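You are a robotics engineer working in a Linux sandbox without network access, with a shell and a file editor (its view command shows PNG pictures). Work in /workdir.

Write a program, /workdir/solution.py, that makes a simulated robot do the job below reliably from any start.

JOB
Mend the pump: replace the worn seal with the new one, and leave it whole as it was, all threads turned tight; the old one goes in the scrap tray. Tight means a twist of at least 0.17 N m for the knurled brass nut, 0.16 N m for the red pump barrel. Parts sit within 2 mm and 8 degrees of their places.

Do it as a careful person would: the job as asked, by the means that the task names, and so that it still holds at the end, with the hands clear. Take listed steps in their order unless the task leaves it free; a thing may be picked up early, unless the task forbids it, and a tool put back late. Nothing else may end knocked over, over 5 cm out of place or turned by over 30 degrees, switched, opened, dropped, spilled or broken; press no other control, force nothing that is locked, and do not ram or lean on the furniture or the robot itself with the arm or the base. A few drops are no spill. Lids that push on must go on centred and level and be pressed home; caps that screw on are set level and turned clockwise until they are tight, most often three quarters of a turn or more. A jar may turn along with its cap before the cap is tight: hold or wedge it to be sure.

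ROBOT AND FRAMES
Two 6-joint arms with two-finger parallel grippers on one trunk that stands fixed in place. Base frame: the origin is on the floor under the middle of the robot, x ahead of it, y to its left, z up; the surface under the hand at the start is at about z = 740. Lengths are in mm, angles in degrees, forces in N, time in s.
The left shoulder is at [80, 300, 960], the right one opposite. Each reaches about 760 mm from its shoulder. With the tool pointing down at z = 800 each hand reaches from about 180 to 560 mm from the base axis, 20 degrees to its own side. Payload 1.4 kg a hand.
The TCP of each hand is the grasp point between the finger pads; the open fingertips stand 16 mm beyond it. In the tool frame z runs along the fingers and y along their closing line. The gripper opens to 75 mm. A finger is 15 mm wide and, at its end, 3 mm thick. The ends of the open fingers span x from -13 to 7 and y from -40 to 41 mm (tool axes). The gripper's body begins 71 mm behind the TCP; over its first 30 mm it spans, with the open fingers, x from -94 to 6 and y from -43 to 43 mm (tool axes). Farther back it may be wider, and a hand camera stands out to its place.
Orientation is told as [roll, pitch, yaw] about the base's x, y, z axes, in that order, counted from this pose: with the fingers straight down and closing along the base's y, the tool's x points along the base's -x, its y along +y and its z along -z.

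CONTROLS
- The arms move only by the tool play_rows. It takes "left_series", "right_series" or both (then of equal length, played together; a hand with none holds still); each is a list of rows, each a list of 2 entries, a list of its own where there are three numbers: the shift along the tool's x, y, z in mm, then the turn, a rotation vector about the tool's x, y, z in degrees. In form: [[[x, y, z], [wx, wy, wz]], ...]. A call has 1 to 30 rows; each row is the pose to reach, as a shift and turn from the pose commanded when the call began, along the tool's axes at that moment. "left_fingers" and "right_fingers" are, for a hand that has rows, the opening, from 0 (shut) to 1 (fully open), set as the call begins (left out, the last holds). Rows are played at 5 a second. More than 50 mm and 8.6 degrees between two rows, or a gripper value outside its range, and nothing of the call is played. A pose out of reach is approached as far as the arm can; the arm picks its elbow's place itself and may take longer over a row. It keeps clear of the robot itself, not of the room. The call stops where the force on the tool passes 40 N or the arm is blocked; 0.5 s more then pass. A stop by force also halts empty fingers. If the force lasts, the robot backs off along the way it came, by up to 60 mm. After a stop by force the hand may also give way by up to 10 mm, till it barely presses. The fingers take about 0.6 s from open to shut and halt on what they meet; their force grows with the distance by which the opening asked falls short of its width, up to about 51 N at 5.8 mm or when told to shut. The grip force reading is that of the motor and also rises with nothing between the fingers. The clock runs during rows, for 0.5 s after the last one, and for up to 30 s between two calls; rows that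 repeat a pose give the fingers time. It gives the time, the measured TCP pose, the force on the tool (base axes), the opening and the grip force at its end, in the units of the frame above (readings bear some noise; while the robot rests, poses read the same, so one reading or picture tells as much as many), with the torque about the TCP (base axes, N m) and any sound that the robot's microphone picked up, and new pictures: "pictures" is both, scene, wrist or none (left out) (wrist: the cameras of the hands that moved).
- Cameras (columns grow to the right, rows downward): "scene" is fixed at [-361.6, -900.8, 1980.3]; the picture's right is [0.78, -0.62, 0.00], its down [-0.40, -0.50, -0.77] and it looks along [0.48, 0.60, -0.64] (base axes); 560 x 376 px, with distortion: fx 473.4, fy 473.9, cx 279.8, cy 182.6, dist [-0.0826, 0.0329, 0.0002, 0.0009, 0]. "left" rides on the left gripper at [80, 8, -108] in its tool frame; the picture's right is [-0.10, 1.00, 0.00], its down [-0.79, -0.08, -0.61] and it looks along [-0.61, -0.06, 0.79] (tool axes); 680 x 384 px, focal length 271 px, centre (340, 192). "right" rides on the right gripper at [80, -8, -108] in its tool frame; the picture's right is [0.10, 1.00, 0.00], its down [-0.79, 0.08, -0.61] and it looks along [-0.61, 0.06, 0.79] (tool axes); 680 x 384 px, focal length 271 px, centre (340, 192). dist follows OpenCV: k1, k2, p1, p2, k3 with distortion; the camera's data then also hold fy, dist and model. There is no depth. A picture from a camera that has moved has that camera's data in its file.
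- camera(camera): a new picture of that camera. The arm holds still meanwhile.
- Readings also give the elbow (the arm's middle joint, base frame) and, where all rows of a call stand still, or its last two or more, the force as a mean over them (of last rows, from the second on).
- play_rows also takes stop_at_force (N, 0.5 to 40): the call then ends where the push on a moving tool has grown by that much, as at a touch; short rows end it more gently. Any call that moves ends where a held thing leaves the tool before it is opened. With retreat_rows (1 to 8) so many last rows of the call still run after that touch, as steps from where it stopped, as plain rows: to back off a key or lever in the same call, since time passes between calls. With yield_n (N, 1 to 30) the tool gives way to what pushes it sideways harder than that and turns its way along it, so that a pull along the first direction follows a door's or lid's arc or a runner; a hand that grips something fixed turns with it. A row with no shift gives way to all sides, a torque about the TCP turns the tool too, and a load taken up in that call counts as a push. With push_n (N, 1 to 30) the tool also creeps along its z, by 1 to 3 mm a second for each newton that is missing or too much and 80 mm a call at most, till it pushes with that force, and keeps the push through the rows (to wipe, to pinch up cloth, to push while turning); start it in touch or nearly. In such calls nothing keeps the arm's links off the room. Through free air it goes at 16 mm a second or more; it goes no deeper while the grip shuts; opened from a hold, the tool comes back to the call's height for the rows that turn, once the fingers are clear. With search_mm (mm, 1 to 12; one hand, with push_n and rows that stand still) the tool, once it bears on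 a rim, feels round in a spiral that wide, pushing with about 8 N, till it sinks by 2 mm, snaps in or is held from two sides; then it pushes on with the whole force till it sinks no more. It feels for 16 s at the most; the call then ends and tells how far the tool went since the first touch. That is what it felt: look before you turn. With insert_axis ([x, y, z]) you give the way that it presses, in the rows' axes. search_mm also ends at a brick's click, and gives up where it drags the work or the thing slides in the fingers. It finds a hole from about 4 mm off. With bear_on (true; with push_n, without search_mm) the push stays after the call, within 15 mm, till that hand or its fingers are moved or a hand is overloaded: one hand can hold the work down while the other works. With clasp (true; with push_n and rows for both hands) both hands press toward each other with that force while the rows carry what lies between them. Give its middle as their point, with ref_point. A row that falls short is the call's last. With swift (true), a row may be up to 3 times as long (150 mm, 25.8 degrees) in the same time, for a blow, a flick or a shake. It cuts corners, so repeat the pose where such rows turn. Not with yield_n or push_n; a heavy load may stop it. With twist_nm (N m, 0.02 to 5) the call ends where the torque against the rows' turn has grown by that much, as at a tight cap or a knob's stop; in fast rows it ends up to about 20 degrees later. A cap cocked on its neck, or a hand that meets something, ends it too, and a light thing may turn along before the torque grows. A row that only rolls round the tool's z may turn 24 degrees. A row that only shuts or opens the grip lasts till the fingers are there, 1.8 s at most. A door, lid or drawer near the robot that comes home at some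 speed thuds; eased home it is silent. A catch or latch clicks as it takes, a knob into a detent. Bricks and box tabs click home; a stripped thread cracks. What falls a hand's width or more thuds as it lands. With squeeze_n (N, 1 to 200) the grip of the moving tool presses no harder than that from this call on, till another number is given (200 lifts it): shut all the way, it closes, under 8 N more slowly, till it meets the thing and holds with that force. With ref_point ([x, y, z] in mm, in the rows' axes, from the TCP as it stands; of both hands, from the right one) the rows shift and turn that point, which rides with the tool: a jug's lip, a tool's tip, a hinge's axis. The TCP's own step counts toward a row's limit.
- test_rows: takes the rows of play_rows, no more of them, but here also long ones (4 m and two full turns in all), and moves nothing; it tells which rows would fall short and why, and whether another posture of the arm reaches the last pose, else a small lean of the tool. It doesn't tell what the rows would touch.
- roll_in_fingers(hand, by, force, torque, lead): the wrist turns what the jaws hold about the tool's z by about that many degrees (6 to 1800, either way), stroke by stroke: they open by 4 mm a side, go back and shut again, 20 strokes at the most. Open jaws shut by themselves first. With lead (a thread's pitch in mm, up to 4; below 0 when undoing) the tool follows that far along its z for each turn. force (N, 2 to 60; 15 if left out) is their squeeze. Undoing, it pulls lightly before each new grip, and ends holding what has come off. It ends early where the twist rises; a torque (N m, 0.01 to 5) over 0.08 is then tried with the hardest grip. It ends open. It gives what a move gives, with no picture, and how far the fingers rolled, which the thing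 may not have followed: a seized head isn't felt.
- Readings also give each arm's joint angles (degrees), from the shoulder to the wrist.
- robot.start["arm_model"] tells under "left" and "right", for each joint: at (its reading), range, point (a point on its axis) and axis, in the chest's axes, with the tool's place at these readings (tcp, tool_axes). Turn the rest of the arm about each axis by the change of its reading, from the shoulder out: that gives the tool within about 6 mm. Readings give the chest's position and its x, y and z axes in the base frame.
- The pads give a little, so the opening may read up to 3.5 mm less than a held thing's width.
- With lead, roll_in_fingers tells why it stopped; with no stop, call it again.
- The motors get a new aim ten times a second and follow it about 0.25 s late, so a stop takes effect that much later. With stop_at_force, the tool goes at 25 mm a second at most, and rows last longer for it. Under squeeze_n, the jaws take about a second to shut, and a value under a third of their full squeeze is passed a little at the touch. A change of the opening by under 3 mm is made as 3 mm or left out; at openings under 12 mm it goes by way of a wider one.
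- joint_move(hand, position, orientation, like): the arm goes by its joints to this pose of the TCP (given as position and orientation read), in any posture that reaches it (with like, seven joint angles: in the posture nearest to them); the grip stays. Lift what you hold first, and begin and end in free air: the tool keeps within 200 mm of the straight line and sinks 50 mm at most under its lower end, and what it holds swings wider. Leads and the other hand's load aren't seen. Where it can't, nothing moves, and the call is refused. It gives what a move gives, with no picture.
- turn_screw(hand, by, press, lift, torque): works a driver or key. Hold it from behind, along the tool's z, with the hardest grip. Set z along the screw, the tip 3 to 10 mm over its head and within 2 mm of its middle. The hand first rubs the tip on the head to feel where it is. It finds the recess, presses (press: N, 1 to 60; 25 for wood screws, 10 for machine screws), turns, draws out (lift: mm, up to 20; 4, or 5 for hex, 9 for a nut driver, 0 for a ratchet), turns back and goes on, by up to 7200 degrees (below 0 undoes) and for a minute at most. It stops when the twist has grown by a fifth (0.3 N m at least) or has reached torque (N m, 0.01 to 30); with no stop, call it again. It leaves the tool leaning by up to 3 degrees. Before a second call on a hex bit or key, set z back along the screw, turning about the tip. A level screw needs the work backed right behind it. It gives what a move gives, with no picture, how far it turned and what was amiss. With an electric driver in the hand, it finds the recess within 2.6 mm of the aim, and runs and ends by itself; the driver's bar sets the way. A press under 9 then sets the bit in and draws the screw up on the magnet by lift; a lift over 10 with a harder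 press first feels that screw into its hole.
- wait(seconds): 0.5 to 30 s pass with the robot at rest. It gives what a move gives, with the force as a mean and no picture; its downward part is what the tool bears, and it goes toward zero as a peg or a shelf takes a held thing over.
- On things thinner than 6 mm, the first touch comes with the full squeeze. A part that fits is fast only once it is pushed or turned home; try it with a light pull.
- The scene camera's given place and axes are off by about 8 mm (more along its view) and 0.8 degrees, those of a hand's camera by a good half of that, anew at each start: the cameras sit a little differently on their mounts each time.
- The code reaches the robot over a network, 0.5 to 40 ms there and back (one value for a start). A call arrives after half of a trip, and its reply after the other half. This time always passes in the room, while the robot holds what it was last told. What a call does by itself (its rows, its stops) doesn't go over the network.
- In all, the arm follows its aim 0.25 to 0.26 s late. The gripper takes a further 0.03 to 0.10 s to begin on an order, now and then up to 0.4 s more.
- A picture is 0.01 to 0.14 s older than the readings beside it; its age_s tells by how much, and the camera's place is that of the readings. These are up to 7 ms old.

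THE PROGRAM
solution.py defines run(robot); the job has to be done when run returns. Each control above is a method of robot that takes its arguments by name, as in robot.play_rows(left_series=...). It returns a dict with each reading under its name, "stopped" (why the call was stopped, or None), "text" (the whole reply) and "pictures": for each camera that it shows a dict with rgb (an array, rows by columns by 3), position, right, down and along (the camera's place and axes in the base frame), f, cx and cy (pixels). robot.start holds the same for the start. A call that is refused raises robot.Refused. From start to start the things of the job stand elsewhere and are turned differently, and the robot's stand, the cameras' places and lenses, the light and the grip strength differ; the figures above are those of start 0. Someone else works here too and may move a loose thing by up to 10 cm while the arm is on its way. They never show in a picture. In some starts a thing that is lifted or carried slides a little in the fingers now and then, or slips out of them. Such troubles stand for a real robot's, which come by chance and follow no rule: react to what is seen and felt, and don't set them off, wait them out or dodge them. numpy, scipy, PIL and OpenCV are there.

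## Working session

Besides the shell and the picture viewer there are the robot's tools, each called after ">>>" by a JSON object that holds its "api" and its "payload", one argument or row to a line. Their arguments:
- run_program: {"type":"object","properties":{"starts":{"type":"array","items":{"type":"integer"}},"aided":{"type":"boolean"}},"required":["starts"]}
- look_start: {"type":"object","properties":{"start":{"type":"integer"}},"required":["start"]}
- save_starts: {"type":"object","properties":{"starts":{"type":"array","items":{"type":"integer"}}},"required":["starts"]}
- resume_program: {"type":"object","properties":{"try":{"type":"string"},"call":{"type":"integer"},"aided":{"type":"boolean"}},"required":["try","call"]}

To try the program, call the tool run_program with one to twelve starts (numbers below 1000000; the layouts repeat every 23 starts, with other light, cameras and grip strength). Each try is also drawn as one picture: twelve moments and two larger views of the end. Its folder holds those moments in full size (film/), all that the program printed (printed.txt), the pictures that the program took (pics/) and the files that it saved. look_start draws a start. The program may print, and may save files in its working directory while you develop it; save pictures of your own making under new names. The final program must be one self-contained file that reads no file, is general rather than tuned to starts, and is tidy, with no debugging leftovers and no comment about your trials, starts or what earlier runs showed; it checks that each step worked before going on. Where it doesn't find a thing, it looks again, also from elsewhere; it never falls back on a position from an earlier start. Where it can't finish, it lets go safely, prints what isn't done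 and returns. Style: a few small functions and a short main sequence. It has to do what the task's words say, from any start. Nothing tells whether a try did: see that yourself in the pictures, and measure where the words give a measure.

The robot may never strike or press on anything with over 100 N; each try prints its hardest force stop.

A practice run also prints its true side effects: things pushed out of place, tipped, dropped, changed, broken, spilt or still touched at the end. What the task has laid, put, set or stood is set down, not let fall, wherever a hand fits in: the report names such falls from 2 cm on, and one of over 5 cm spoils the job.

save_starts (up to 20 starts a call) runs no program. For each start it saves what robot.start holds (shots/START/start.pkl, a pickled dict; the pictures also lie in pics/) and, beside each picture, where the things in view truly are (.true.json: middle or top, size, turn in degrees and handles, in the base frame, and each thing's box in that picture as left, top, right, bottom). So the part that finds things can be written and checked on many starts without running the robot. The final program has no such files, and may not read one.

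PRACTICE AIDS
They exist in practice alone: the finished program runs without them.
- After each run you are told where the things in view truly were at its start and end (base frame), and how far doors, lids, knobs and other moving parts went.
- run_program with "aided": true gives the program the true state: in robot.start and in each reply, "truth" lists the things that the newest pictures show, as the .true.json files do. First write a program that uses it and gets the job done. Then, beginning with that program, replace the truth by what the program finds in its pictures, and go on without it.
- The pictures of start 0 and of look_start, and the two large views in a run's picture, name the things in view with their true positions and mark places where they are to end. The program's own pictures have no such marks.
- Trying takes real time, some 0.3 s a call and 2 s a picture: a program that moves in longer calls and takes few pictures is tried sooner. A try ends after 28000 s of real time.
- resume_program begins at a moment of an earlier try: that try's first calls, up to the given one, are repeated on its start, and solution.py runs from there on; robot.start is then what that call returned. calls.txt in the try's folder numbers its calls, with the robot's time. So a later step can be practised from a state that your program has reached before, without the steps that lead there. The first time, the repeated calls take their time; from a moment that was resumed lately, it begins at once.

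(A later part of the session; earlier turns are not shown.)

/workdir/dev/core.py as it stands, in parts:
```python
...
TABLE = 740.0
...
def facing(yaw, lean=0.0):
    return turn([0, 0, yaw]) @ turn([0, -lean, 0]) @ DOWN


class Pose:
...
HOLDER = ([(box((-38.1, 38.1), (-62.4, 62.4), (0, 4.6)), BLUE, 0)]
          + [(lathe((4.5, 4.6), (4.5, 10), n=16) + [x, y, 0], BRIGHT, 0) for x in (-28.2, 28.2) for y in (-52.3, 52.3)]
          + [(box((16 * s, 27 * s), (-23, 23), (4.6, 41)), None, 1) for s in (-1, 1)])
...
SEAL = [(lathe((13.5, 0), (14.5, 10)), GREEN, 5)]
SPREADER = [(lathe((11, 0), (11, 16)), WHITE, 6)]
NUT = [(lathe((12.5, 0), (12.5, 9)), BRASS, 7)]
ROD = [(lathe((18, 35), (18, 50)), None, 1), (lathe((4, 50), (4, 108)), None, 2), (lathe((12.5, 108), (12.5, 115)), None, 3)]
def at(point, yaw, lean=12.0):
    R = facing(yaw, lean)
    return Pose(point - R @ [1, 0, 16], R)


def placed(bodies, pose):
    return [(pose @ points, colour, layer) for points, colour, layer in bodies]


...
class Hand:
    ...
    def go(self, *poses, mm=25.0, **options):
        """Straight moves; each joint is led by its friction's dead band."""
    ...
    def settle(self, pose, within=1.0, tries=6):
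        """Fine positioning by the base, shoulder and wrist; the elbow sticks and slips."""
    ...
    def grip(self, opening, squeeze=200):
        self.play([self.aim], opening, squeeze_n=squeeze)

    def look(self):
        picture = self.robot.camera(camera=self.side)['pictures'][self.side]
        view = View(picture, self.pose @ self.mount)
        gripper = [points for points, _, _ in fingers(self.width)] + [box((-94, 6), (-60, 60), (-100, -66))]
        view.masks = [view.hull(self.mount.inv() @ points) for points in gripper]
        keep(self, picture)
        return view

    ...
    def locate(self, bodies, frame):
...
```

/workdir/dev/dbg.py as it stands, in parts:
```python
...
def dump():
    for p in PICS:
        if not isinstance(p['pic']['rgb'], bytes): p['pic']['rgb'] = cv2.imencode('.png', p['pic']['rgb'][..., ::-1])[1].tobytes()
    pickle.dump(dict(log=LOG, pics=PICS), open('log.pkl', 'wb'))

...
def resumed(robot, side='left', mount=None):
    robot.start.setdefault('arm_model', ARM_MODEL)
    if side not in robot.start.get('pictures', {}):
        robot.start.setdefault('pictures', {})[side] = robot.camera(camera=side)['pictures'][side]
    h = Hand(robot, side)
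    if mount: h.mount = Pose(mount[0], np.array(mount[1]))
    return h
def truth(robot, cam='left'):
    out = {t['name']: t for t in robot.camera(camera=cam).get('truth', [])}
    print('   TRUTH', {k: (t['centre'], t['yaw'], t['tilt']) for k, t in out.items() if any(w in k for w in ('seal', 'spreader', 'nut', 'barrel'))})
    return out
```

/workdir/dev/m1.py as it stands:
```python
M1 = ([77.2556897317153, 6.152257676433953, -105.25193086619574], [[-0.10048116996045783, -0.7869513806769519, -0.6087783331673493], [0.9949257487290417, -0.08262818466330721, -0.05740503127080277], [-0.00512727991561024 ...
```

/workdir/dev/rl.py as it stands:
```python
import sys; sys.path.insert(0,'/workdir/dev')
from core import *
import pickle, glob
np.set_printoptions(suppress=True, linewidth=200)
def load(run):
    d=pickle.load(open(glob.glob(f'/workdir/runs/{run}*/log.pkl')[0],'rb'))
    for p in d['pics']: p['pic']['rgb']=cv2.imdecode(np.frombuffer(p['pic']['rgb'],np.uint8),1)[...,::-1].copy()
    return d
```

```bash
cd /workdir; grep -v "settle\|^   locate\|pic " runs/010_start1/printed.txt | cut -c1-175 | head -48; grep TRUTH runs/010_start1/printed.txt | tail -22
```

```text
 200.9 l __init__<resumed p=[443.1 120.7 857.6] o=[  1.6 -44.9 -27.6] miss=[0. 0. 0.] F=[ 7.7 -2.7 -1.8] T=[-0.04  0.19  0.  ] w=70.2 g=0.1
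       ! taken
 202.7 l go             p=[470.9 104.1 926.3] o=[  0.5 -12.6 -25.8] miss=[ 4.   1.9 -5.4] F=[-12.8   4.7  -3.6] T=[-0.01 -0.09  0.01] w=70.2 g=0.1
 205.8 l go             p=[474.7 106.7 921.9] o=[   1.   -11.4 -100.4] miss=[ 2.7  0.6 -6.1] F=[-5.9  3.6 -2.7] T=[ 0.05 -0.09  0.06] w=49.9 g=0.0
 206.8 l go             p=[476.  108.8 893.9] o=[   1.   -11.2 -100.6] miss=[ 1.6 -0.4 -8. ] F=[-3.4  2.1  1.1] T=[0.09 0.08 0.07] w=49.9 g=0.0
   TRUTH {'knurled brass nut': ([477.0, 105.0, 878.0], -90.0, 0)}
 211.7 l grip           p=[477.8 108.3 885.8] o=[   2.1  -11.  -101. ] miss=[-0.2  0.1 -0.3] F=[ 9.9 -3.6  1.8] T=[-0.03  0.24 -0.06] w=23.4 g=57.7
 212.7 l go             p=[477.7 110.5 885.5] o=[  1.6 -11.  -92.2] miss=[-0.7 -2.1 -0. ] F=[-5.7  3.5 -4.3] T=[ 0.06  0.11 -0.28] w=23.4 g=57.9
   TRUTH {'knurled brass nut': ([477.0, 105.0, 878.0], -82.0, 0)}
 213.9 l go             p=[477.2 110.3 885.5] o=[  1.6 -11.  -81.4] miss=[-0.8 -1.9 -0. ] F=[-6.8  4.  -4.4] T=[-0.05  0.13 -0.2 ] w=23.4 g=57.7
   TRUTH {'knurled brass nut': ([477.0, 105.0, 878.0], -71.0, 0)}
 214.8 l go             p=[476.9 110.3 885.9] o=[  1.6 -11.1 -70.8] miss=[-1.1 -2.1 -0.4] F=[ 6.8 -2.5  0.2] T=[-0.01  0.07 -0.14] w=23.4 g=57.8
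   TRUTH {'knurled brass nut': ([477.0, 105.0, 878.0], -60.0, 0)}
 215.8 l go             p=[476.3 110.4 886.1] o=[  1.6 -11.1 -61. ] miss=[-1.  -2.4 -0.6] F=[ 7.1 -1.8  0.4] T=[-0.06  0.1  -0.14] w=23.4 g=58.1
   TRUTH {'knurled brass nut': ([477.0, 105.0, 878.0], -50.0, 0)}
 216.8 l go             p=[475.9 110.7 886. ] o=[  1.6 -11.7 -51.1] miss=[-1.1 -3.1 -0.5] F=[ 6.  -2.   0.6] T=[-0.02  0.08 -0.11] w=23.4 g=58.3
   TRUTH {'knurled brass nut': ([477.0, 105.0, 879.0], -40.0, 0)}
 217.8 l go             p=[475.2 110.3 886. ] o=[  1.7 -11.8 -40.9] miss=[-0.8 -3.1 -0.5] F=[ 2.6 -0.8 -2.7] T=[-0.01  0.16 -0.08] w=23.4 g=57.4
   TRUTH {'knurled brass nut': ([477.0, 105.0, 879.0], -29.0, 0)}
 218.8 l go             p=[474.8 110.2 886. ] o=[  1.7 -12.1 -31.2] miss=[-0.8 -3.5 -0.5] F=[ 1.2  0.6 -1.2] T=[ 0.    0.07 -0.13] w=23.4 g=57.8
   TRUTH {'knurled brass nut': ([477.0, 105.0, 879.0], -19.0, 0)}
 219.9 l go             p=[474.5 109.9 885.6] o=[  1.7 -12.5 -21. ] miss=[-0.7 -3.7 -0.1] F=[-4.1  1.7 -2.4] T=[-0.16 -0.02 -0.14] w=23.4 g=57.8
   TRUTH {'knurled brass nut': ([477.0, 105.0, 879.0], -9.0, 0)}
 220.9 l go             p=[473.8 109.1 885.9] o=[  1.8 -12.9 -11.2] miss=[-0.2 -3.5 -0.4] F=[ 3.1  0.2 -0.7] T=[-0.17 -0.02 -0.1 ] w=23.0 g=58.2
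   TRUTH {'knurled brass nut': ([477.0, 105.0, 879.0], 1.0, 0)}
 221.8 l go             p=[473.5 108.7 885.6] o=[  1.5 -13.   -0.9] miss=[ 0.1 -3.7 -0.1] F=[-4.4  2.7 -2.8] T=[-0.08 -0.02 -0.1 ] w=23.0 g=57.9
   TRUTH {'knurled brass nut': ([477.0, 105.0, 879.0], 12.0, 0)}
 222.8 l go             p=[472.7 107.4 885.6] o=[  1.3 -13.2   9. ] miss=[ 0.9 -3.  -0.1] F=[-10.6   6.7  -4.6] T=[-0.04  0.01 -0.17] w=23.0 g=58.1
   TRUTH {'knurled brass nut': ([477.0, 105.0, 879.0], 22.0, 0)}
 223.9 l go             p=[473.2 108.1 886.2] o=[  1.2 -13.1  19.2] miss=[ 0.6 -4.2 -0.7] F=[ 1.9 -0.3 -0.3] T=[ 0.05  0.04 -0.14] w=23.0 g=58.0
   TRUTH {'knurled brass nut': ([477.0, 105.0, 879.0], 33.0, 0)}
 224.9 l go             p=[472.9 107.6 885.9] o=[  0.9 -13.4  29.1] miss=[ 1.1 -4.3 -0.4] F=[-5.7  1.8  0.6] T=[-0.01 -0.03 -0.12] w=23.0 g=58.4
   TRUTH {'knurled brass nut': ([477.0, 105.0, 879.0], 44.0, 0)}
 225.9 l go             p=[472.6 106.7 885.9] o=[  0.8 -13.1  39.5] miss=[ 1.8 -3.9 -0.4] F=[-4.9  3.6  0.7] T=[ 0.    0.2  -0.15] w=22.2 g=58.5
   TRUTH {'knurled brass nut': ([477.0, 105.0, 879.0], 59.0, 0)}
 226.9 l go             p=[472.9 106.4 885.8] o=[  0.8 -13.2  49.5] miss=[ 1.9 -4.  -0.3] F=[-12.    6.   -0.5] T=[-0.06  0.11 -0.13] w=22.2 g=58.2
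   TRUTH {'knurled brass nut': ([477.0, 105.0, 879.0], 69.0, 0)}
 228.3 l grip           p=[472.4 105.5 886. ] o=[  0.7 -13.2  49.3] miss=[ 2.4 -3.1 -0.5] F=[0.2 0.1 0.4] T=[0.06 0.03 0.03] w=50.3 g=0.1
 233.9 l go             p=[476.  107.4 891. ] o=[   0.9  -11.4 -100.5] miss=[ 1.6  1.  -5.2] F=[-6.6  2.6 -0.3] T=[ 0.07 -0.1   0.1 ] w=50.3 g=0.1
 236.6 l grip           p=[478.  107.8 884.8] o=[   0.7  -11.2 -100.4] miss=[-0.4  0.5  1. ] F=[ 4.3 -2.   3.9] T=[0.04 0.32 0.03] w=23.4 g=58.1
 242.2 l go             p=[474.2 107.7 885.6] o=[  0.6 -13.8  49.1] miss=[ 0.6 -5.4  0.2] F=[-2.9  2.7  0.3] T=[ 0.13  0.06 -0.1 ] w=23.0 g=57.9
 242.9 l go             p=[474.  107.3 886.6] o=[  1.1 -13.5  49.8] miss=[ 0.8 -5.   9.2] F=[ 1.   0.6 -6. ] T=[-0.03 -0.07 -0.07] w=23.0 g=57.9
   TRUTH {'knurled brass nut': ([477.0, 105.0, 879.0], -144.0, 0)}
 243.7 l go             p=[474.1 107.3 886. ] o=[  1.  -13.6  49.7] miss=[ 0.7 -5.  -0.2] F=[12.7 -6.7  4.6] T=[0.29 0.26 0.01] w=23.0 g=58.4
 245.5 l grip           p=[473.8 106.8 885.7] o=[  1.  -13.7  49.6] miss=[ 1.  -4.5  0.1] F=[-1.   1.2 -0.3] T=[-0.01  0.01  0.02] w=49.9 g=0.1
 251.0 l go             p=[476.7 108.4 892.2] o=[   0.9  -11.1 -100.3] miss=[ 0.9 -0.1 -6. ] F=[-7.8  4.  -1.5] T=[ 0.05 -0.05  0.12] w=49.9 g=0.1
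 253.8 l grip           p=[477.8 108.5 882.6] o=[   0.6  -10.9 -100.4] miss=[-0.2 -0.2  3.5] F=[ 1.6 -0.1  3.1] T=[-0.16  0.18 -0.07] w=23.8 g=57.9
 259.5 l go             p=[473.3 106.7 883. ] o=[  0.9 -13.6  49.2] miss=[ 1.5 -4.3  3.1] F=[-13.7   6.7  -5.8] T=[-0.22 -0.33 -0.13] w=23.8 g=58.4
   TRUTH {'knurled brass nut': ([477.0, 105.0, 879.0], -9.0, 0)}
   TRUTH {'knurled brass nut': ([477.0, 105.0, 879.0], 1.0, 0)}
   TRUTH {'knurled brass nut': ([477.0, 105.0, 879.0], 12.0, 0)}
   TRUTH {'knurled brass nut': ([477.0, 105.0, 879.0], 22.0, 0)}
   TRUTH {'knurled brass nut': ([477.0, 105.0, 879.0], 33.0, 0)}
   TRUTH {'knurled brass nut': ([477.0, 105.0, 879.0], 44.0, 0)}
   TRUTH {'knurled brass nut': ([477.0, 105.0, 879.0], 59.0, 0)}
   TRUTH {'knurled brass nut': ([477.0, 105.0, 879.0], 69.0, 0)}
   TRUTH {'knurled brass nut': ([477.0, 105.0, 879.0], -144.0, 0)}
   TRUTH {'knurled brass nut': ([477.0, 105.0, 880.0], 7.0, 0)}
   TRUTH {'knurled brass nut': ([477.0, 105.0, 880.0], 162.0, 0)}
   TRUTH {'knurled brass nut': ([477.0, 105.0, 880.0], -52.0, 0)}
   TRUTH {'knurled brass nut': ([477.0, 105.0, 881.0], 99.0, 0)}
   TRUTH {'knurled brass nut': ([477.0, 105.0, 881.0], -109.0, 0)}
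   TRUTH {'knurled brass nut': ([477.0, 105.0, 882.0], 37.0, 0)}
   TRUTH {'knurled brass nut': ([477.0, 105.0, 882.0], -172.0, 0)}
   TRUTH {'knurled brass nut': ([477.0, 105.0, 883.0], -19.0, 0)}
   TRUTH {'knurled brass nut': ([477.0, 105.0, 883.0], 130.0, 0)}
   TRUTH {'knurled brass nut': ([477.0, 105.0, 883.0], -78.0, 0)}
   TRUTH {'knurled brass nut': ([477.0, 105.0, 884.0], 72.0, 0)}
   TRUTH {'knurled brass nut': ([477.0, 105.0, 884.0], -140.0, 0)}
   TRUTH {'knurled brass nut': ([476.0, 98.0, 897.0], 10.0, 3)}
```

```bash
cd /workdir/dev; tail -3 ../runs/010_start1/calls.txt | cut -c1-150; cat > e9.py <<'EOF'
def run(robot):
    try: main(robot)
    finally: dump()
def hold(point, yaw, lean=12.0, tool=(-2, 0, 7)):
    R = facing(yaw, lean)
    return Pose(point - R @ tool, R)
def main(robot):
    L = resumed(robot, 'left', M1)
    pump = Pose([477, 105, TABLE])
    P = lambda z, xy=pump.p: np.r_[xy[:2], TABLE + z]
    def stack(seal=True, spreader=True, nut=0):
        return HOLDER + ROD + (placed([(SEAL[0][0], None, 5)], Pose([0, 0, 115])) if seal else []) + (placed(SPREADER, Pose([0, 0, 118])) if spreader else []) + (placed(NUT, Pose([0, 0, 134 + nut])) if nut is not None else [])
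    def put(xy, z, yaw=-25):
        L.go(at(P(160, xy), yaw), at(P(25, xy), yaw))
        L.look()
        L.go(at(P(z - 3, xy), yaw), mm=5)
        L.look()
        L.grip(50)
        L.look()
        L.go(at(P(25, xy), yaw))
        L.look()
        L.go(at(P(60, xy), yaw))
        L.look(); truth(robot)
        L.go(at(P(160, xy), yaw))
    L.locate(stack(nut=None), pump)
    put([330, 160], 0)
    L.go(at(P(160), -25))
    L.locate(stack(nut=None), pump)
    L.go(at(P(130), -25))
    L.locate(stack(nut=None), pump)
    L.settle(at(P(128), -25))
    L.grip(0, 30)
    for z in (135, 145, 170):
        L.go(at(P(z), -25), mm=5); L.look(); truth(robot)
    put([330, 100], 10)
    L.go(at(P(160), -25))
    L.locate(stack(nut=None, spreader=False), pump)
    L.go(at(P(118), -25))
    L.locate(stack(nut=None, spreader=False), pump)
    L.settle(at(P(116), -25))
    L.grip(0, 20)
    for z in (123, 135, 160):
        L.go(at(P(z), -25), mm=5); L.look(); truth(robot)
    L.go(at(P(160, [358, -49]), -50), at(P(40, [358, -49]), -50))
    L.look()
    L.go(at(P(5, [358, -49]), -50), mm=8)
    L.grip(42)
    L.look()
    L.go(at(P(160, [358, -49]), -50)); L.look(); truth(robot)
    for z, yaw, lean in ((160, -25, 12), (135, -25, 12), (135, -25, 30), (135, -25, 45), (145, 30, 12), (145, -80, 12), (170, -25, 12)):
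        L.go(at(P(z), yaw, lean), opening=60)
        L.locate(stack(nut=None, spreader=False, seal=False), pump)
EOF
cat core.py dbg.py m1.py e9.py > ../solution.py
```

```text
342 477.0 s camera
343 479.8 s play_rows
344 479.8 s camera
```

>>> {"api": "resume_program", "payload": {
  "try": "010_start1",
  "call": 344,
  "aided": true
}}

```text
start 1: the program ran to its end; ended at 545 s after 84 calls; force stops 0; side effects: none; picture: runs/011_start1/film.png
truly, at the start (base frame, mm): new seal middle [538.0, 7.0, 745.0], turned -40.0 degrees; red pump barrel middle [477.0, 105.0, 854.0], turned -90.0 degrees; scrap top [358.0, -49.0, 744.0], turned 162.0 degrees; brush wheel middle [437.0, -290.0, 756.0], turned -75.0 degrees; front orange clip middle [432.0, -433.0, 776.0], turned to 80.0 degrees (shut 0.0, open 80.0); brush wheel middle [517.0, -300.0, 756.0], turned -84.0 degrees; paddle wheel middle [512.0, -235.0, 756.0], turned -100.0 degrees; black handle middle [470.0, -180.0, 751.0], turned -86.0 degrees; blue cleaner tub middle [461.0, -425.0, 764.0], turned -90.0 degrees; back orange clip middle [512.0, -433.0, 776.0], turned to 80.0 degrees (shut 0.0, open 80.0); yellow sponge middle [437.0, -550.0, 767.0], turned -76.0 degrees; scrap tray middle [358.0, -49.0, 751.0], turned 162.0 degrees; leaflet middle [726.0, -425.0, 873.0], turned -90.0 degrees; clear cleaner lid middle [517.0, -615.0, 758.0], turned -87.0 degrees; leaflet middle [739.0, 32.0, 873.0], turned -96.0 degrees
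truly, at the end (base frame, mm): new seal middle [538.0, 7.0, 745.0], turned -40.0 degrees; white spreader middle [334.0, 97.0, 748.0], turned -92.0 degrees; knurled brass nut middle [330.0, 158.0, 744.0], turned -65.0 degrees; red pump barrel middle [396.0, 291.0, 804.0], turned 46.0 degrees; worn seal middle [356.0, -53.0, 749.0], turned -116.0 degrees; scrap top [358.0, -49.0, 744.0], turned 162.0 degrees; brush wheel middle [437.0, -290.0, 756.0], turned -75.0 degrees; front orange clip middle [432.0, -433.0, 776.0], turned to 80.0 degrees (shut 0.0, open 80.0); brush wheel middle [517.0, -300.0, 756.0], turned -84.0 degrees; paddle wheel middle [512.0, -235.0, 756.0], turned -100.0 degrees; black handle middle [470.0, -180.0, 751.0], turned -86.0 degrees; blue cleaner tub middle [461.0, -425.0, 764.0], turned -90.0 degrees; back orange clip middle [512.0, -433.0, 776.0], turned to 80.0 degrees (shut 0.0, open 80.0); scrap tray middle [358.0, -49.0, 751.0], turned 162.0 degrees; yellow sponge middle [437.0, -550.0, 767.0], turned -76.0 degrees; leaflet middle [739.0, 32.0, 873.0], turned -96.0 degrees
truly, parts that move: front orange clip turns from 0 (shut) to 80 (open) degrees: 80 at the start, 80 to 80 on the way, 80 at the end; back orange clip turns from 0 (shut) to 80 (open) degrees: 80 at the start, 80 to 80 on the way, 80 at the end
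go             p=[352.5 -54.4 806.7] o=[ -0.7 -13.9 -51.1] miss=[  4.    7.2 -10.8] F=[ 0.9 -0.6  4.2] T=[0.06 0.14 0.02] w=27.7 g=17.2
       pic 21
 527.2 l go             p=[353.3 -55.5 772. ] o=[ -0.7 -13.9 -51. ] miss=[  3.2   8.3 -11.1] F=[ 0.2 -0.2  2.1] T=[0.04 0.06 0.03] w=27.7 g=16.9
 528.1 l grip           p=[353.1 -54.  770. ] o=[ -0.7 -13.5 -51.1] miss=[ 3.4  6.8 -9.1] F=[ 0.4 -2.   1. ] T=[0.03 0.08 0.06] w=41.7 g=0.0
       pic 22
 530.1 l go             p=[351.4 -49.7 919.2] o=[ -0.7 -12.9 -51.3] miss=[ 5.1  2.5 -3.3] F=[-1.   2.3 -3.9] T=[-0.08 -0.02  0.04] w=41.7 g=0.0
       pic 23
   TRUTH {'new seal': ([538.0, 7.0, 745.0], -40.0, 0), 'white spreader': ([334.0, 97.0, 748.0], -92.0, 0), 'knurled brass nut': ([330.0, 158.0, 744.0], -65.0, 0), 'red pump barrel': ([396.0, 291.0, 804.0], 46.0, 0), 'worn seal': ([356.0, -53.0, 749.0], -116.0, 0)}
 532.4 l go             p=[476.  102.8 925.8] o=[ -0.6 -13.5 -25.8] miss=[-1.1  3.1 -9.9] F=[ 3.6 -2.5  1.5] T=[-0.04  0.11 -0.12] w=59.7 g=0.0
       pic 24
   locate 0.88 [-2.8 -0.3 -0.1] [-0.7 -0.9  2.2] true [475.3 103.4 925.3]
 533.2 l go             p=[475.5 102.  899.4] o=[ -0.6 -13.3 -26. ] miss=[-0.6  4.  -8.5] F=[ 5.8 -3.5  2.2] T=[ 0.04  0.11 -0.12] w=59.7 g=0.0
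       pic 25
   locate 0.85 [-1.5  1.2 -0.2] [-0.8 -0.8  2.3] true [476.8 103.5 899.3]
 534.4 l go             p=[471.2 104.3 894.5] o=[ -0.4 -30.9 -25.7] miss=[-0.7  3.7 -5.1] F=[ 6.7 -3.   1.6] T=[ 0.08  0.07 -0.01] w=59.7 g=0.2
       pic 26
   locate 0.93 [-0.3  3.6  0.8] [-1.4  0.5  1.9] true [472.4 106.7 895.5]
 535.6 l go             p=[467.2 106.  891.7] o=[ -1.4 -45.8 -24.9] miss=[ 0.2  3.4 -4.6] F=[ 7.  -2.3 -0.7] T=[ 0.05  0.1  -0.06] w=59.7 g=0.1
       pic 27
   locate 0.69 [-4.4  5.2 -0.5] [-1.5 -0.9  0.1] true [463.1 107.6 890.4]
 538.3 l go             p=[474.3 100.  910.6] o=[ -1.3 -12.4  29.2] miss=[ 0.7  3.8 -9.8] F=[-12.3   6.2  -4.1] T=[ 0.06 -0.12 -0.07] w=59.7 g=0.2
       pic 28
   locate 0.87 [-0.4 -0.7  0.5] [-0.5 -1.6  2.2] true [478.3  94.1 911.6]
 542.3 l go             p=[478.3 104.1 909.6] o=[  1.  -13.2 -81.1] miss=[-1.7  3.2 -8.7] F=[-7.8  3.7 -2.2] T=[ 0.06 -0.08  0.12] w=59.7 g=0.0
       pic 29
   locate 0.92 [-0.7  4.5  0.2] [-0.6 -0.3  2.8] true [478.  109.3 909.3]
 544.5 l go             p=[474.  102.  932.1] o=[ -1.  -13.  -25.7] miss=[ 0.9  4.  -6.3] F=[-7.6  3.8 -3.2] T=[-0.07 -0.06 -0.12] w=59.7 g=0.1
       pic 30
   locate 0.83 [-5.2 -1.5 -0. ] [-0.  -1.7  2.8] true [469.5  96.  931.9]
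```

```bash
cd /workdir; grep -v "pic " runs/011_start1/printed.txt | cut -c1-260 | head -64; cat > /tmp/s.py <<'EOF'
import sys; sys.path.insert(0,'/workdir/dev')
from rl import *
d=load(sys.argv[1]); cols=int(sys.argv[2]); sc=float(sys.argv[3]); x0,y0,x1,y1=map(int,sys.argv[4].split(','))
ims=[]
for k in map(int,sys.argv[5:]):
    im=cv2.resize(d['pics'][k]['pic']['rgb'][y0:y1,x0:x1],None,fx=sc,fy=sc,interpolation=cv2.INTER_CUBIC).copy()
    cv2.putText(im,str(k),(3,15),0,.5,(255,255,0),1); ims.append(im)
while len(ims)%cols: ims.append(ims[0]*0)
cv2.imwrite('/tmp/m.png',np.vstack([np.hstack(ims[i:i+cols]) for i in range(0,len(ims),cols)])[...,::-1])
EOF
cp /tmp/s.py dev/show.py; python3 dev/show.py 011 4 2.5 250,50,430,220 0 5 8 9 12 16 19 20 24 25 26 27
```

```text
 479.8 l __init__<resumed p=[472.4 102.2 912.7] o=[  0.9 -11.4 -28.1] miss=[0. 0. 0.] F=[ 3.2 -2.  -0.4] T=[0.07 0.01 0.05] w=23.8 g=58.0
       ! taken
   locate 0.81 [0.9 1.  0.1] [-0.2 -0.1  2.6] true [473.3 103.2 912.8]
 483.1 l go<put         p=[329.5 157.6 784.8] o=[ -0.4 -13.1 -26.1] miss=[-1.7  3.4 -4. ] F=[1.  0.5 2.5] T=[ 0.08  0.07 -0.06] w=23.8 g=58.1
 484.9 l go<put         p=[330.5 157.  757.3] o=[ -0.4 -13.1 -26.1] miss=[-2.7  4.  -4.5] F=[ 1.1 -0.2  2.5] T=[0.1  0.04 0.  ] w=23.8 g=58.1
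 485.9 l grip<put       p=[329.5 157.  756.6] o=[ -0.4 -13.  -25.8] miss=[-1.7  4.  -3.8] F=[0.2 2.  3.2] T=[ 0.01 -0.06 -0.02] w=49.5 g=0.0
 486.9 l go<put         p=[330.4 157.1 784.1] o=[ -0.5 -13.  -25.8] miss=[-2.6  3.9 -3.3] F=[-0.7  0.5 -3.6] T=[ 0.01 -0.13 -0.02] w=49.5 g=0.0
 487.8 l go<put         p=[330.2 157.8 818.7] o=[ -0.5 -13.  -25.8] miss=[-2.4  3.2 -2.9] F=[-0.8  0.7 -3.2] T=[ 0.04 -0.13  0.  ] w=49.5 g=0.0
   TRUTH {'new seal': ([538.0, 7.0, 745.0], -40.0, 0), 'white spreader': ([477.0, 105.0, 866.0], -90.0, 0), 'knurled brass nut': ([330.0, 158.0, 744.0], -65.0, 0), 'red pump barrel': ([396.0, 291.0, 804.0], 46.0, 0), 'worn seal': ([477.0, 105.0, 860.0], -90.0,
 489.3 l go<put         p=[327.6 159.9 918.7] o=[ -0.4 -12.8 -25.8] miss=[ 0.2  1.1 -2.9] F=[ 1.1  0.8 -4.1] T=[-0.04 -0.14 -0.08] w=49.5 g=0.1
 491.3 l go             p=[474.8 103.2 924.8] o=[ -0.3 -13.7 -25.8] miss=[ 0.   2.8 -9. ] F=[-12.9   5.1  -4.9] T=[ 0.04 -0.11  0.12] w=49.5 g=0.1
   locate 0.81 [-0.4 -1.5  0.6] [-0.3 -0.2  2.2] true [473.5 100.7 925.3]
 492.3 l go             p=[476.1 102.5 896.6] o=[ -0.4 -13.7 -25.9] miss=[ -1.2   3.5 -10.8] F=[ 4.9 -2.4  2.5] T=[0.09 0.05 0.04] w=49.5 g=0.1
   locate 0.79 [-0.3 -1.3  0.4] [-0.3 -0.1  2.2] true [476.2 102.7 896.4]
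 493.3 l settle         p=[473.  106.3 880. ] o=[ -0.6 -11.3 -25.8] miss=[ 1.9 -0.3  3.9] F=[ 2.7 -2.4  0.6] T=[ 0.05 -0.02  0.08] w=49.5 g=0.0
 494.0 l settle         p=[474.5 106.1 880.8] o=[ -0.8 -11.7 -25.9] miss=[ 0.4 -0.1  3.1] F=[ 1.9 -2.1 -1.9] T=[0.09 0.03 0.04] w=49.5 g=0.0
 494.8 l settle         p=[477.  105.  887.1] o=[ -0.7 -12.9 -26. ] miss=[-2.1  1.  -3.2] F=[ 3.2 -1.8 -1.5] T=[ 0.03 -0.04  0.06] w=49.5 g=0.0
 495.5 l settle         p=[475.9 105.4 886.5] o=[ -0.8 -12.6 -26.1] miss=[-1.   0.6 -2.6] F=[ 6.7 -4.1  1.5] T=[0.09 0.04 0.06] w=49.5 g=0.1
 496.3 l settle         p=[475.2 105.8 886. ] o=[ -0.8 -12.3 -26.2] miss=[-0.3  0.2 -2.1] F=[-2.1 -0.3  0. ] T=[ 0.04 -0.03  0.07] w=49.5 g=0.1
 497.0 l settle         p=[475.2 105.7 886. ] o=[ -0.8 -12.3 -26.2] miss=[-0.3  0.3 -2.1] F=[-0.3 -0.6  0.6] T=[ 0.05 -0.03  0.05] w=49.5 g=0.1
 498.9 l grip           p=[474.7 106.  886. ] o=[ -1.1 -12.2 -26.3] miss=[ 0.2 -0.  -2.1] F=[ 0.3 -0.9  0.9] T=[ 0.02 -0.03 -0.02] w=19.5 g=27.7
 499.9 l go             p=[474.7 105.9 893. ] o=[ -0.9 -12.1 -25.8] miss=[ 0.2  0.1 -2.1] F=[-5.3  3.  -3.1] T=[-0.08 -0.08 -0.06] w=19.5 g=27.9
   TRUTH {'new seal': ([538.0, 7.0, 745.0], -40.0, 0), 'white spreader': ([477.0, 104.0, 873.0], -92.0, 0), 'knurled brass nut': ([330.0, 158.0, 744.0], -65.0, 0), 'red pump barrel': ([396.0, 291.0, 804.0], 46.0, 0), 'worn seal': ([477.0, 105.0, 860.0], -91.0,
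 500.9 l go             p=[474.9 105.7 901.9] o=[ -0.9 -12.1 -25.8] miss=[-0.   0.3 -1. ] F=[-3.4  1.9 -2.6] T=[-0.07 -0.08 -0.04] w=19.5 g=27.6
   TRUTH {'new seal': ([538.0, 7.0, 745.0], -40.0, 0), 'white spreader': ([477.0, 104.0, 881.0], -92.0, 0), 'knurled brass nut': ([330.0, 158.0, 744.0], -65.0, 0), 'red pump barrel': ([396.0, 291.0, 804.0], 46.0, 0), 'worn seal': ([477.0, 105.0, 860.0], -91.0,
 502.6 l go             p=[475.6 105.5 925.6] o=[ -0.9 -12.3 -25.8] miss=[-0.7  0.5  0.3] F=[-6.1  2.5 -3.5] T=[-0.06 -0.06 -0.06] w=19.5 g=26.8
   TRUTH {'new seal': ([538.0, 7.0, 745.0], -40.0, 0), 'white spreader': ([478.0, 104.0, 905.0], -93.0, 2), 'knurled brass nut': ([330.0, 158.0, 744.0], -65.0, 0), 'red pump barrel': ([396.0, 291.0, 804.0], 46.0, 0), 'worn seal': ([477.0, 105.0, 860.0], -91.0,
 505.6 l go<put         p=[328.2  96.9 786.9] o=[ -1.1 -13.1 -25.6] miss=[-0.3  4.1 -6. ] F=[-1.5  2.3  3.2] T=[-0.01  0.14 -0.06] w=19.5 g=26.9
 507.0 l go<put         p=[329.3  96.1 769.6] o=[ -1.1 -13.1 -25.6] miss=[-1.4  4.9 -6.7] F=[1.6 0.4 3.3] T=[ 0.03  0.11 -0.05] w=19.5 g=27.5
 507.9 l grip<put       p=[329.8  96.3 768.6] o=[ -0.7 -13.1 -25.7] miss=[-1.9  4.7 -5.7] F=[1.2 1.  1.8] T=[-0.04  0.08 -0.06] w=50.3 g=0.2
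 508.7 l go<put         p=[327.7  98.2 783.4] o=[ -0.6 -12.3 -25.7] miss=[ 0.2  2.8 -2.5] F=[-0.4  1.  -3.6] T=[-0.12 -0.01  0.01] w=50.3 g=0.0
 509.7 l go<put         p=[328.9  97.8 819.4] o=[ -0.7 -12.7 -25.7] miss=[-1.   3.2 -3.5] F=[ 3.1 -1.4 -3.1] T=[-0.09 -0.07  0.  ] w=50.3 g=0.1
   TRUTH {'new seal': ([538.0, 7.0, 745.0], -40.0, 0), 'white spreader': ([334.0, 97.0, 748.0], -92.0, 0), 'knurled brass nut': ([330.0, 158.0, 744.0], -65.0, 0), 'red pump barrel': ([396.0, 291.0, 804.0], 46.0, 0), 'worn seal': ([477.0, 105.0, 860.0], -91.0, 
 511.1 l go<put         p=[326.7  99.5 919.6] o=[ -0.7 -12.7 -25.9] miss=[ 1.2  1.5 -3.7] F=[-0.3  1.  -3.9] T=[-0.16  0.01 -0.04] w=50.3 g=0.0
 512.9 l go             p=[474.  103.3 925.1] o=[ -0.6 -13.4 -25.6] miss=[ 0.9  2.7 -9.2] F=[-14.3   5.1  -3.6] T=[ 0.02 -0.15  0.13] w=50.3 g=0.1
   locate 0.88 [-2.3 -0.6  0.4] [-0.6 -1.   2.3] true [472.  104.  925.1]
 513.9 l go             p=[474.9 102.2 883.6] o=[ -0.6 -13.6 -25.8] miss=[-0.   3.8 -9.8] F=[ 2.  -1.5  2.5] T=[0.05 0.08 0.1 ] w=50.3 g=0.1
   locate 0.86 [-2.1 -0.9  0.4] [-0.5 -1.   2.4] true [475.1 101.9 883.6]
 514.8 l settle         p=[474.3 106.3 869.4] o=[ -0.8 -11.8 -25.4] miss=[ 0.6 -0.4  2.5] F=[-1.5 -0.3  1.3] T=[0.03 0.04 0.09] w=50.3 g=0.0
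 515.5 l settle         p=[474.3 105.9 869.9] o=[ -0.8 -11.9 -25.6] miss=[0.6 0.  2. ] F=[-2.9  1.4 -1.7] T=[ 0.04 -0.08  0.03] w=50.3 g=0.1
 516.2 l settle         p=[475.1 105.7 871.2] o=[ -1.  -12.1 -25.7] miss=[-0.2  0.2  0.7] F=[ 4.8 -1.4 -1.4] T=[ 0.04 -0.03  0.06] w=50.3 g=0.0
 518.6 l grip           p=[475.6 105.2 872.6] o=[ -1.1 -12.6 -25.9] miss=[-0.7  0.7 -0.7] F=[ 2.2 -1.   0.2] T=[ 0.07 -0.09 -0.01] w=28.1 g=16.9
 519.5 l go             p=[474.9 105.5 875.7] o=[ -1.  -12.3 -25.8] miss=[-0.   0.4  3.2] F=[-10.4   5.4  -6.5] T=[-0.07 -0.1   0.  ] w=27.7 g=17.6
   TRUTH {'new seal': ([538.0, 7.0, 745.0], -40.0, 0), 'white spreader': ([334.0, 97.0, 748.0], -92.0, 0), 'knurled brass nut': ([330.0, 158.0, 744.0], -65.0, 0), 'red pump barrel': ([396.0, 291.0, 804.0], 46.0, 0), 'worn seal': ([476.0, 105.0, 863.0], -90.0, 
 520.8 l go             p=[475.  105.2 887.5] o=[ -1.  -12.1 -25.8] miss=[-0.1  0.7  3.4] F=[-3.4  2.1 -6. ] T=[-0.09  0.   -0.06] w=27.7 g=17.2
   TRUTH {'new seal': ([538.0, 7.0, 745.0], -40.0, 0), 'white spreader': ([334.0, 97.0, 748.0], -92.0, 0), 'knurled brass nut': ([330.0, 158.0, 744.0], -65.0, 0), 'red pump barrel': ([396.0, 291.0, 804.0], 46.0, 0), 'worn seal': ([476.0, 105.0, 874.0], -91.0, 
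 522.4 l go             p=[475.2 105.8 915.9] o=[ -1.  -12.3 -25.8] miss=[-0.3  0.1 -0. ] F=[-0.5  0.9 -2.9] T=[-0.07 -0.05 -0.04] w=27.7 g=17.5
   TRUTH {'new seal': ([538.0, 7.0, 745.0], -40.0, 0), 'white spreader': ([334.0, 97.0, 748.0], -92.0, 0), 'knurled brass nut': ([330.0, 158.0, 744.0], -65.0, 0), 'red pump barrel': ([396.0, 291.0, 804.0], 46.0, 0), 'worn seal': ([477.0, 105.0, 903.0], -91.0, 
 525.6 l go             p=[352.5 -54.4 806.7] o=[ -0.7 -13.9 -51.1] miss=[  4.    7.2 -10.8] F=[ 0.9 -0.6  4.2] T=[0.06 0.14 0.02] w=27.7 g=17.2
 527.2 l go             p=[353.3 -55.5 772. ] o=[ -0.7 -13.9 -51. ] miss=[  3.2   8.3 -11.1] F=[ 0.2 -0.2  2.1] T=[0.04 0.06 0.03] w=27.7 g=16.9
 528.1 l grip           p=[353.1 -54.  770. ] o=[ -0.7 -13.5 -51.1] miss=[ 3.4  6.8 -9.1] F=[ 0.4 -2.   1. ] T=[0.03 0.08 0.06] w=41.7 g=0.0
 530.1 l go             p=[351.4 -49.7 919.2] o=[ -0.7 -12.9 -51.3] miss=[ 5.1  2.5 -3.3] F=[-1.   2.3 -3.9] T=[-0.08 -0.02  0.04] w=41.7 g=0.0
   TRUTH {'new seal': ([538.0, 7.0, 745.0], -40.0, 0), 'white spreader': ([334.0, 97.0, 748.0], -92.0, 0), 'knurled brass nut': ([330.0, 158.0, 744.0], -65.0, 0), 'red pump barrel': ([396.0, 291.0, 804.0], 46.0, 0), 'worn seal': ([356.0, -53.0, 749.0], -116.0,
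 532.4 l go             p=[476.  102.8 925.8] o=[ -0.6 -13.5 -25.8] miss=[-1.1  3.1 -9.9] F=[ 3.6 -2.5  1.5] T=[-0.04  0.11 -0.12] w=59.7 g=0.0
   locate 0.88 [-2.8 -0.3 -0.1] [-0.7 -0.9  2.2] true [475.3 103.4 925.3]
 533.2 l go             p=[475.5 102.  899.4] o=[ -0.6 -13.3 -26. ] miss=[-0.6  4.  -8.5] F=[ 5.8 -3.5  2.2] T=[ 0.04  0.11 -0.12] w=59.7 g=0.0
   locate 0.85 [-1.5  1.2 -0.2] [-0.8 -0.8  2.3] true [476.8 103.5 899.3]
 534.4 l go             p=[471.2 104.3 894.5] o=[ -0.4 -30.9 -25.7] miss=[-0.7  3.7 -5.1] F=[ 6.7 -3.   1.6] T=[ 0.08  0.07 -0.01] w=59.7 g=0.2
   locate 0.93 [-0.3  3.6  0.8] [-1.4  0.5  1.9] true [472.4 106.7 895.5]
 535.6 l go             p=[467.2 106.  891.7] o=[ -1.4 -45.8 -24.9] miss=[ 0.2  3.4 -4.6] F=[ 7.  -2.3 -0.7] T=[ 0.05  0.1  -0.06] w=59.7 g=0.1
   locate 0.69 [-4.4  5.2 -0.5] [-1.5 -0.9  0.1] true [463.1 107.6 890.4]
 538.3 l go             p=[474.3 100.  910.6] o=[ -1.3 -12.4  29.2] miss=[ 0.7  3.8 -9.8] F=[-12.3   6.2  -4.1] T=[ 0.06 -0.12 -0.07] w=59.7 g=0.2
   locate 0.87 [-0.4 -0.7  0.5] [-0.5 -1.6  2.2] true [478.3  94.1 911.6]
 542.3 l go             p=[478.3 104.1 909.6] o=[  1.  -13.2 -81.1] miss=[-1.7  3.2 -8.7] F=[-7.8  3.7 -2.2] T=[ 0.06 -0.08  0.12] w=59.7 g=0.0
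```

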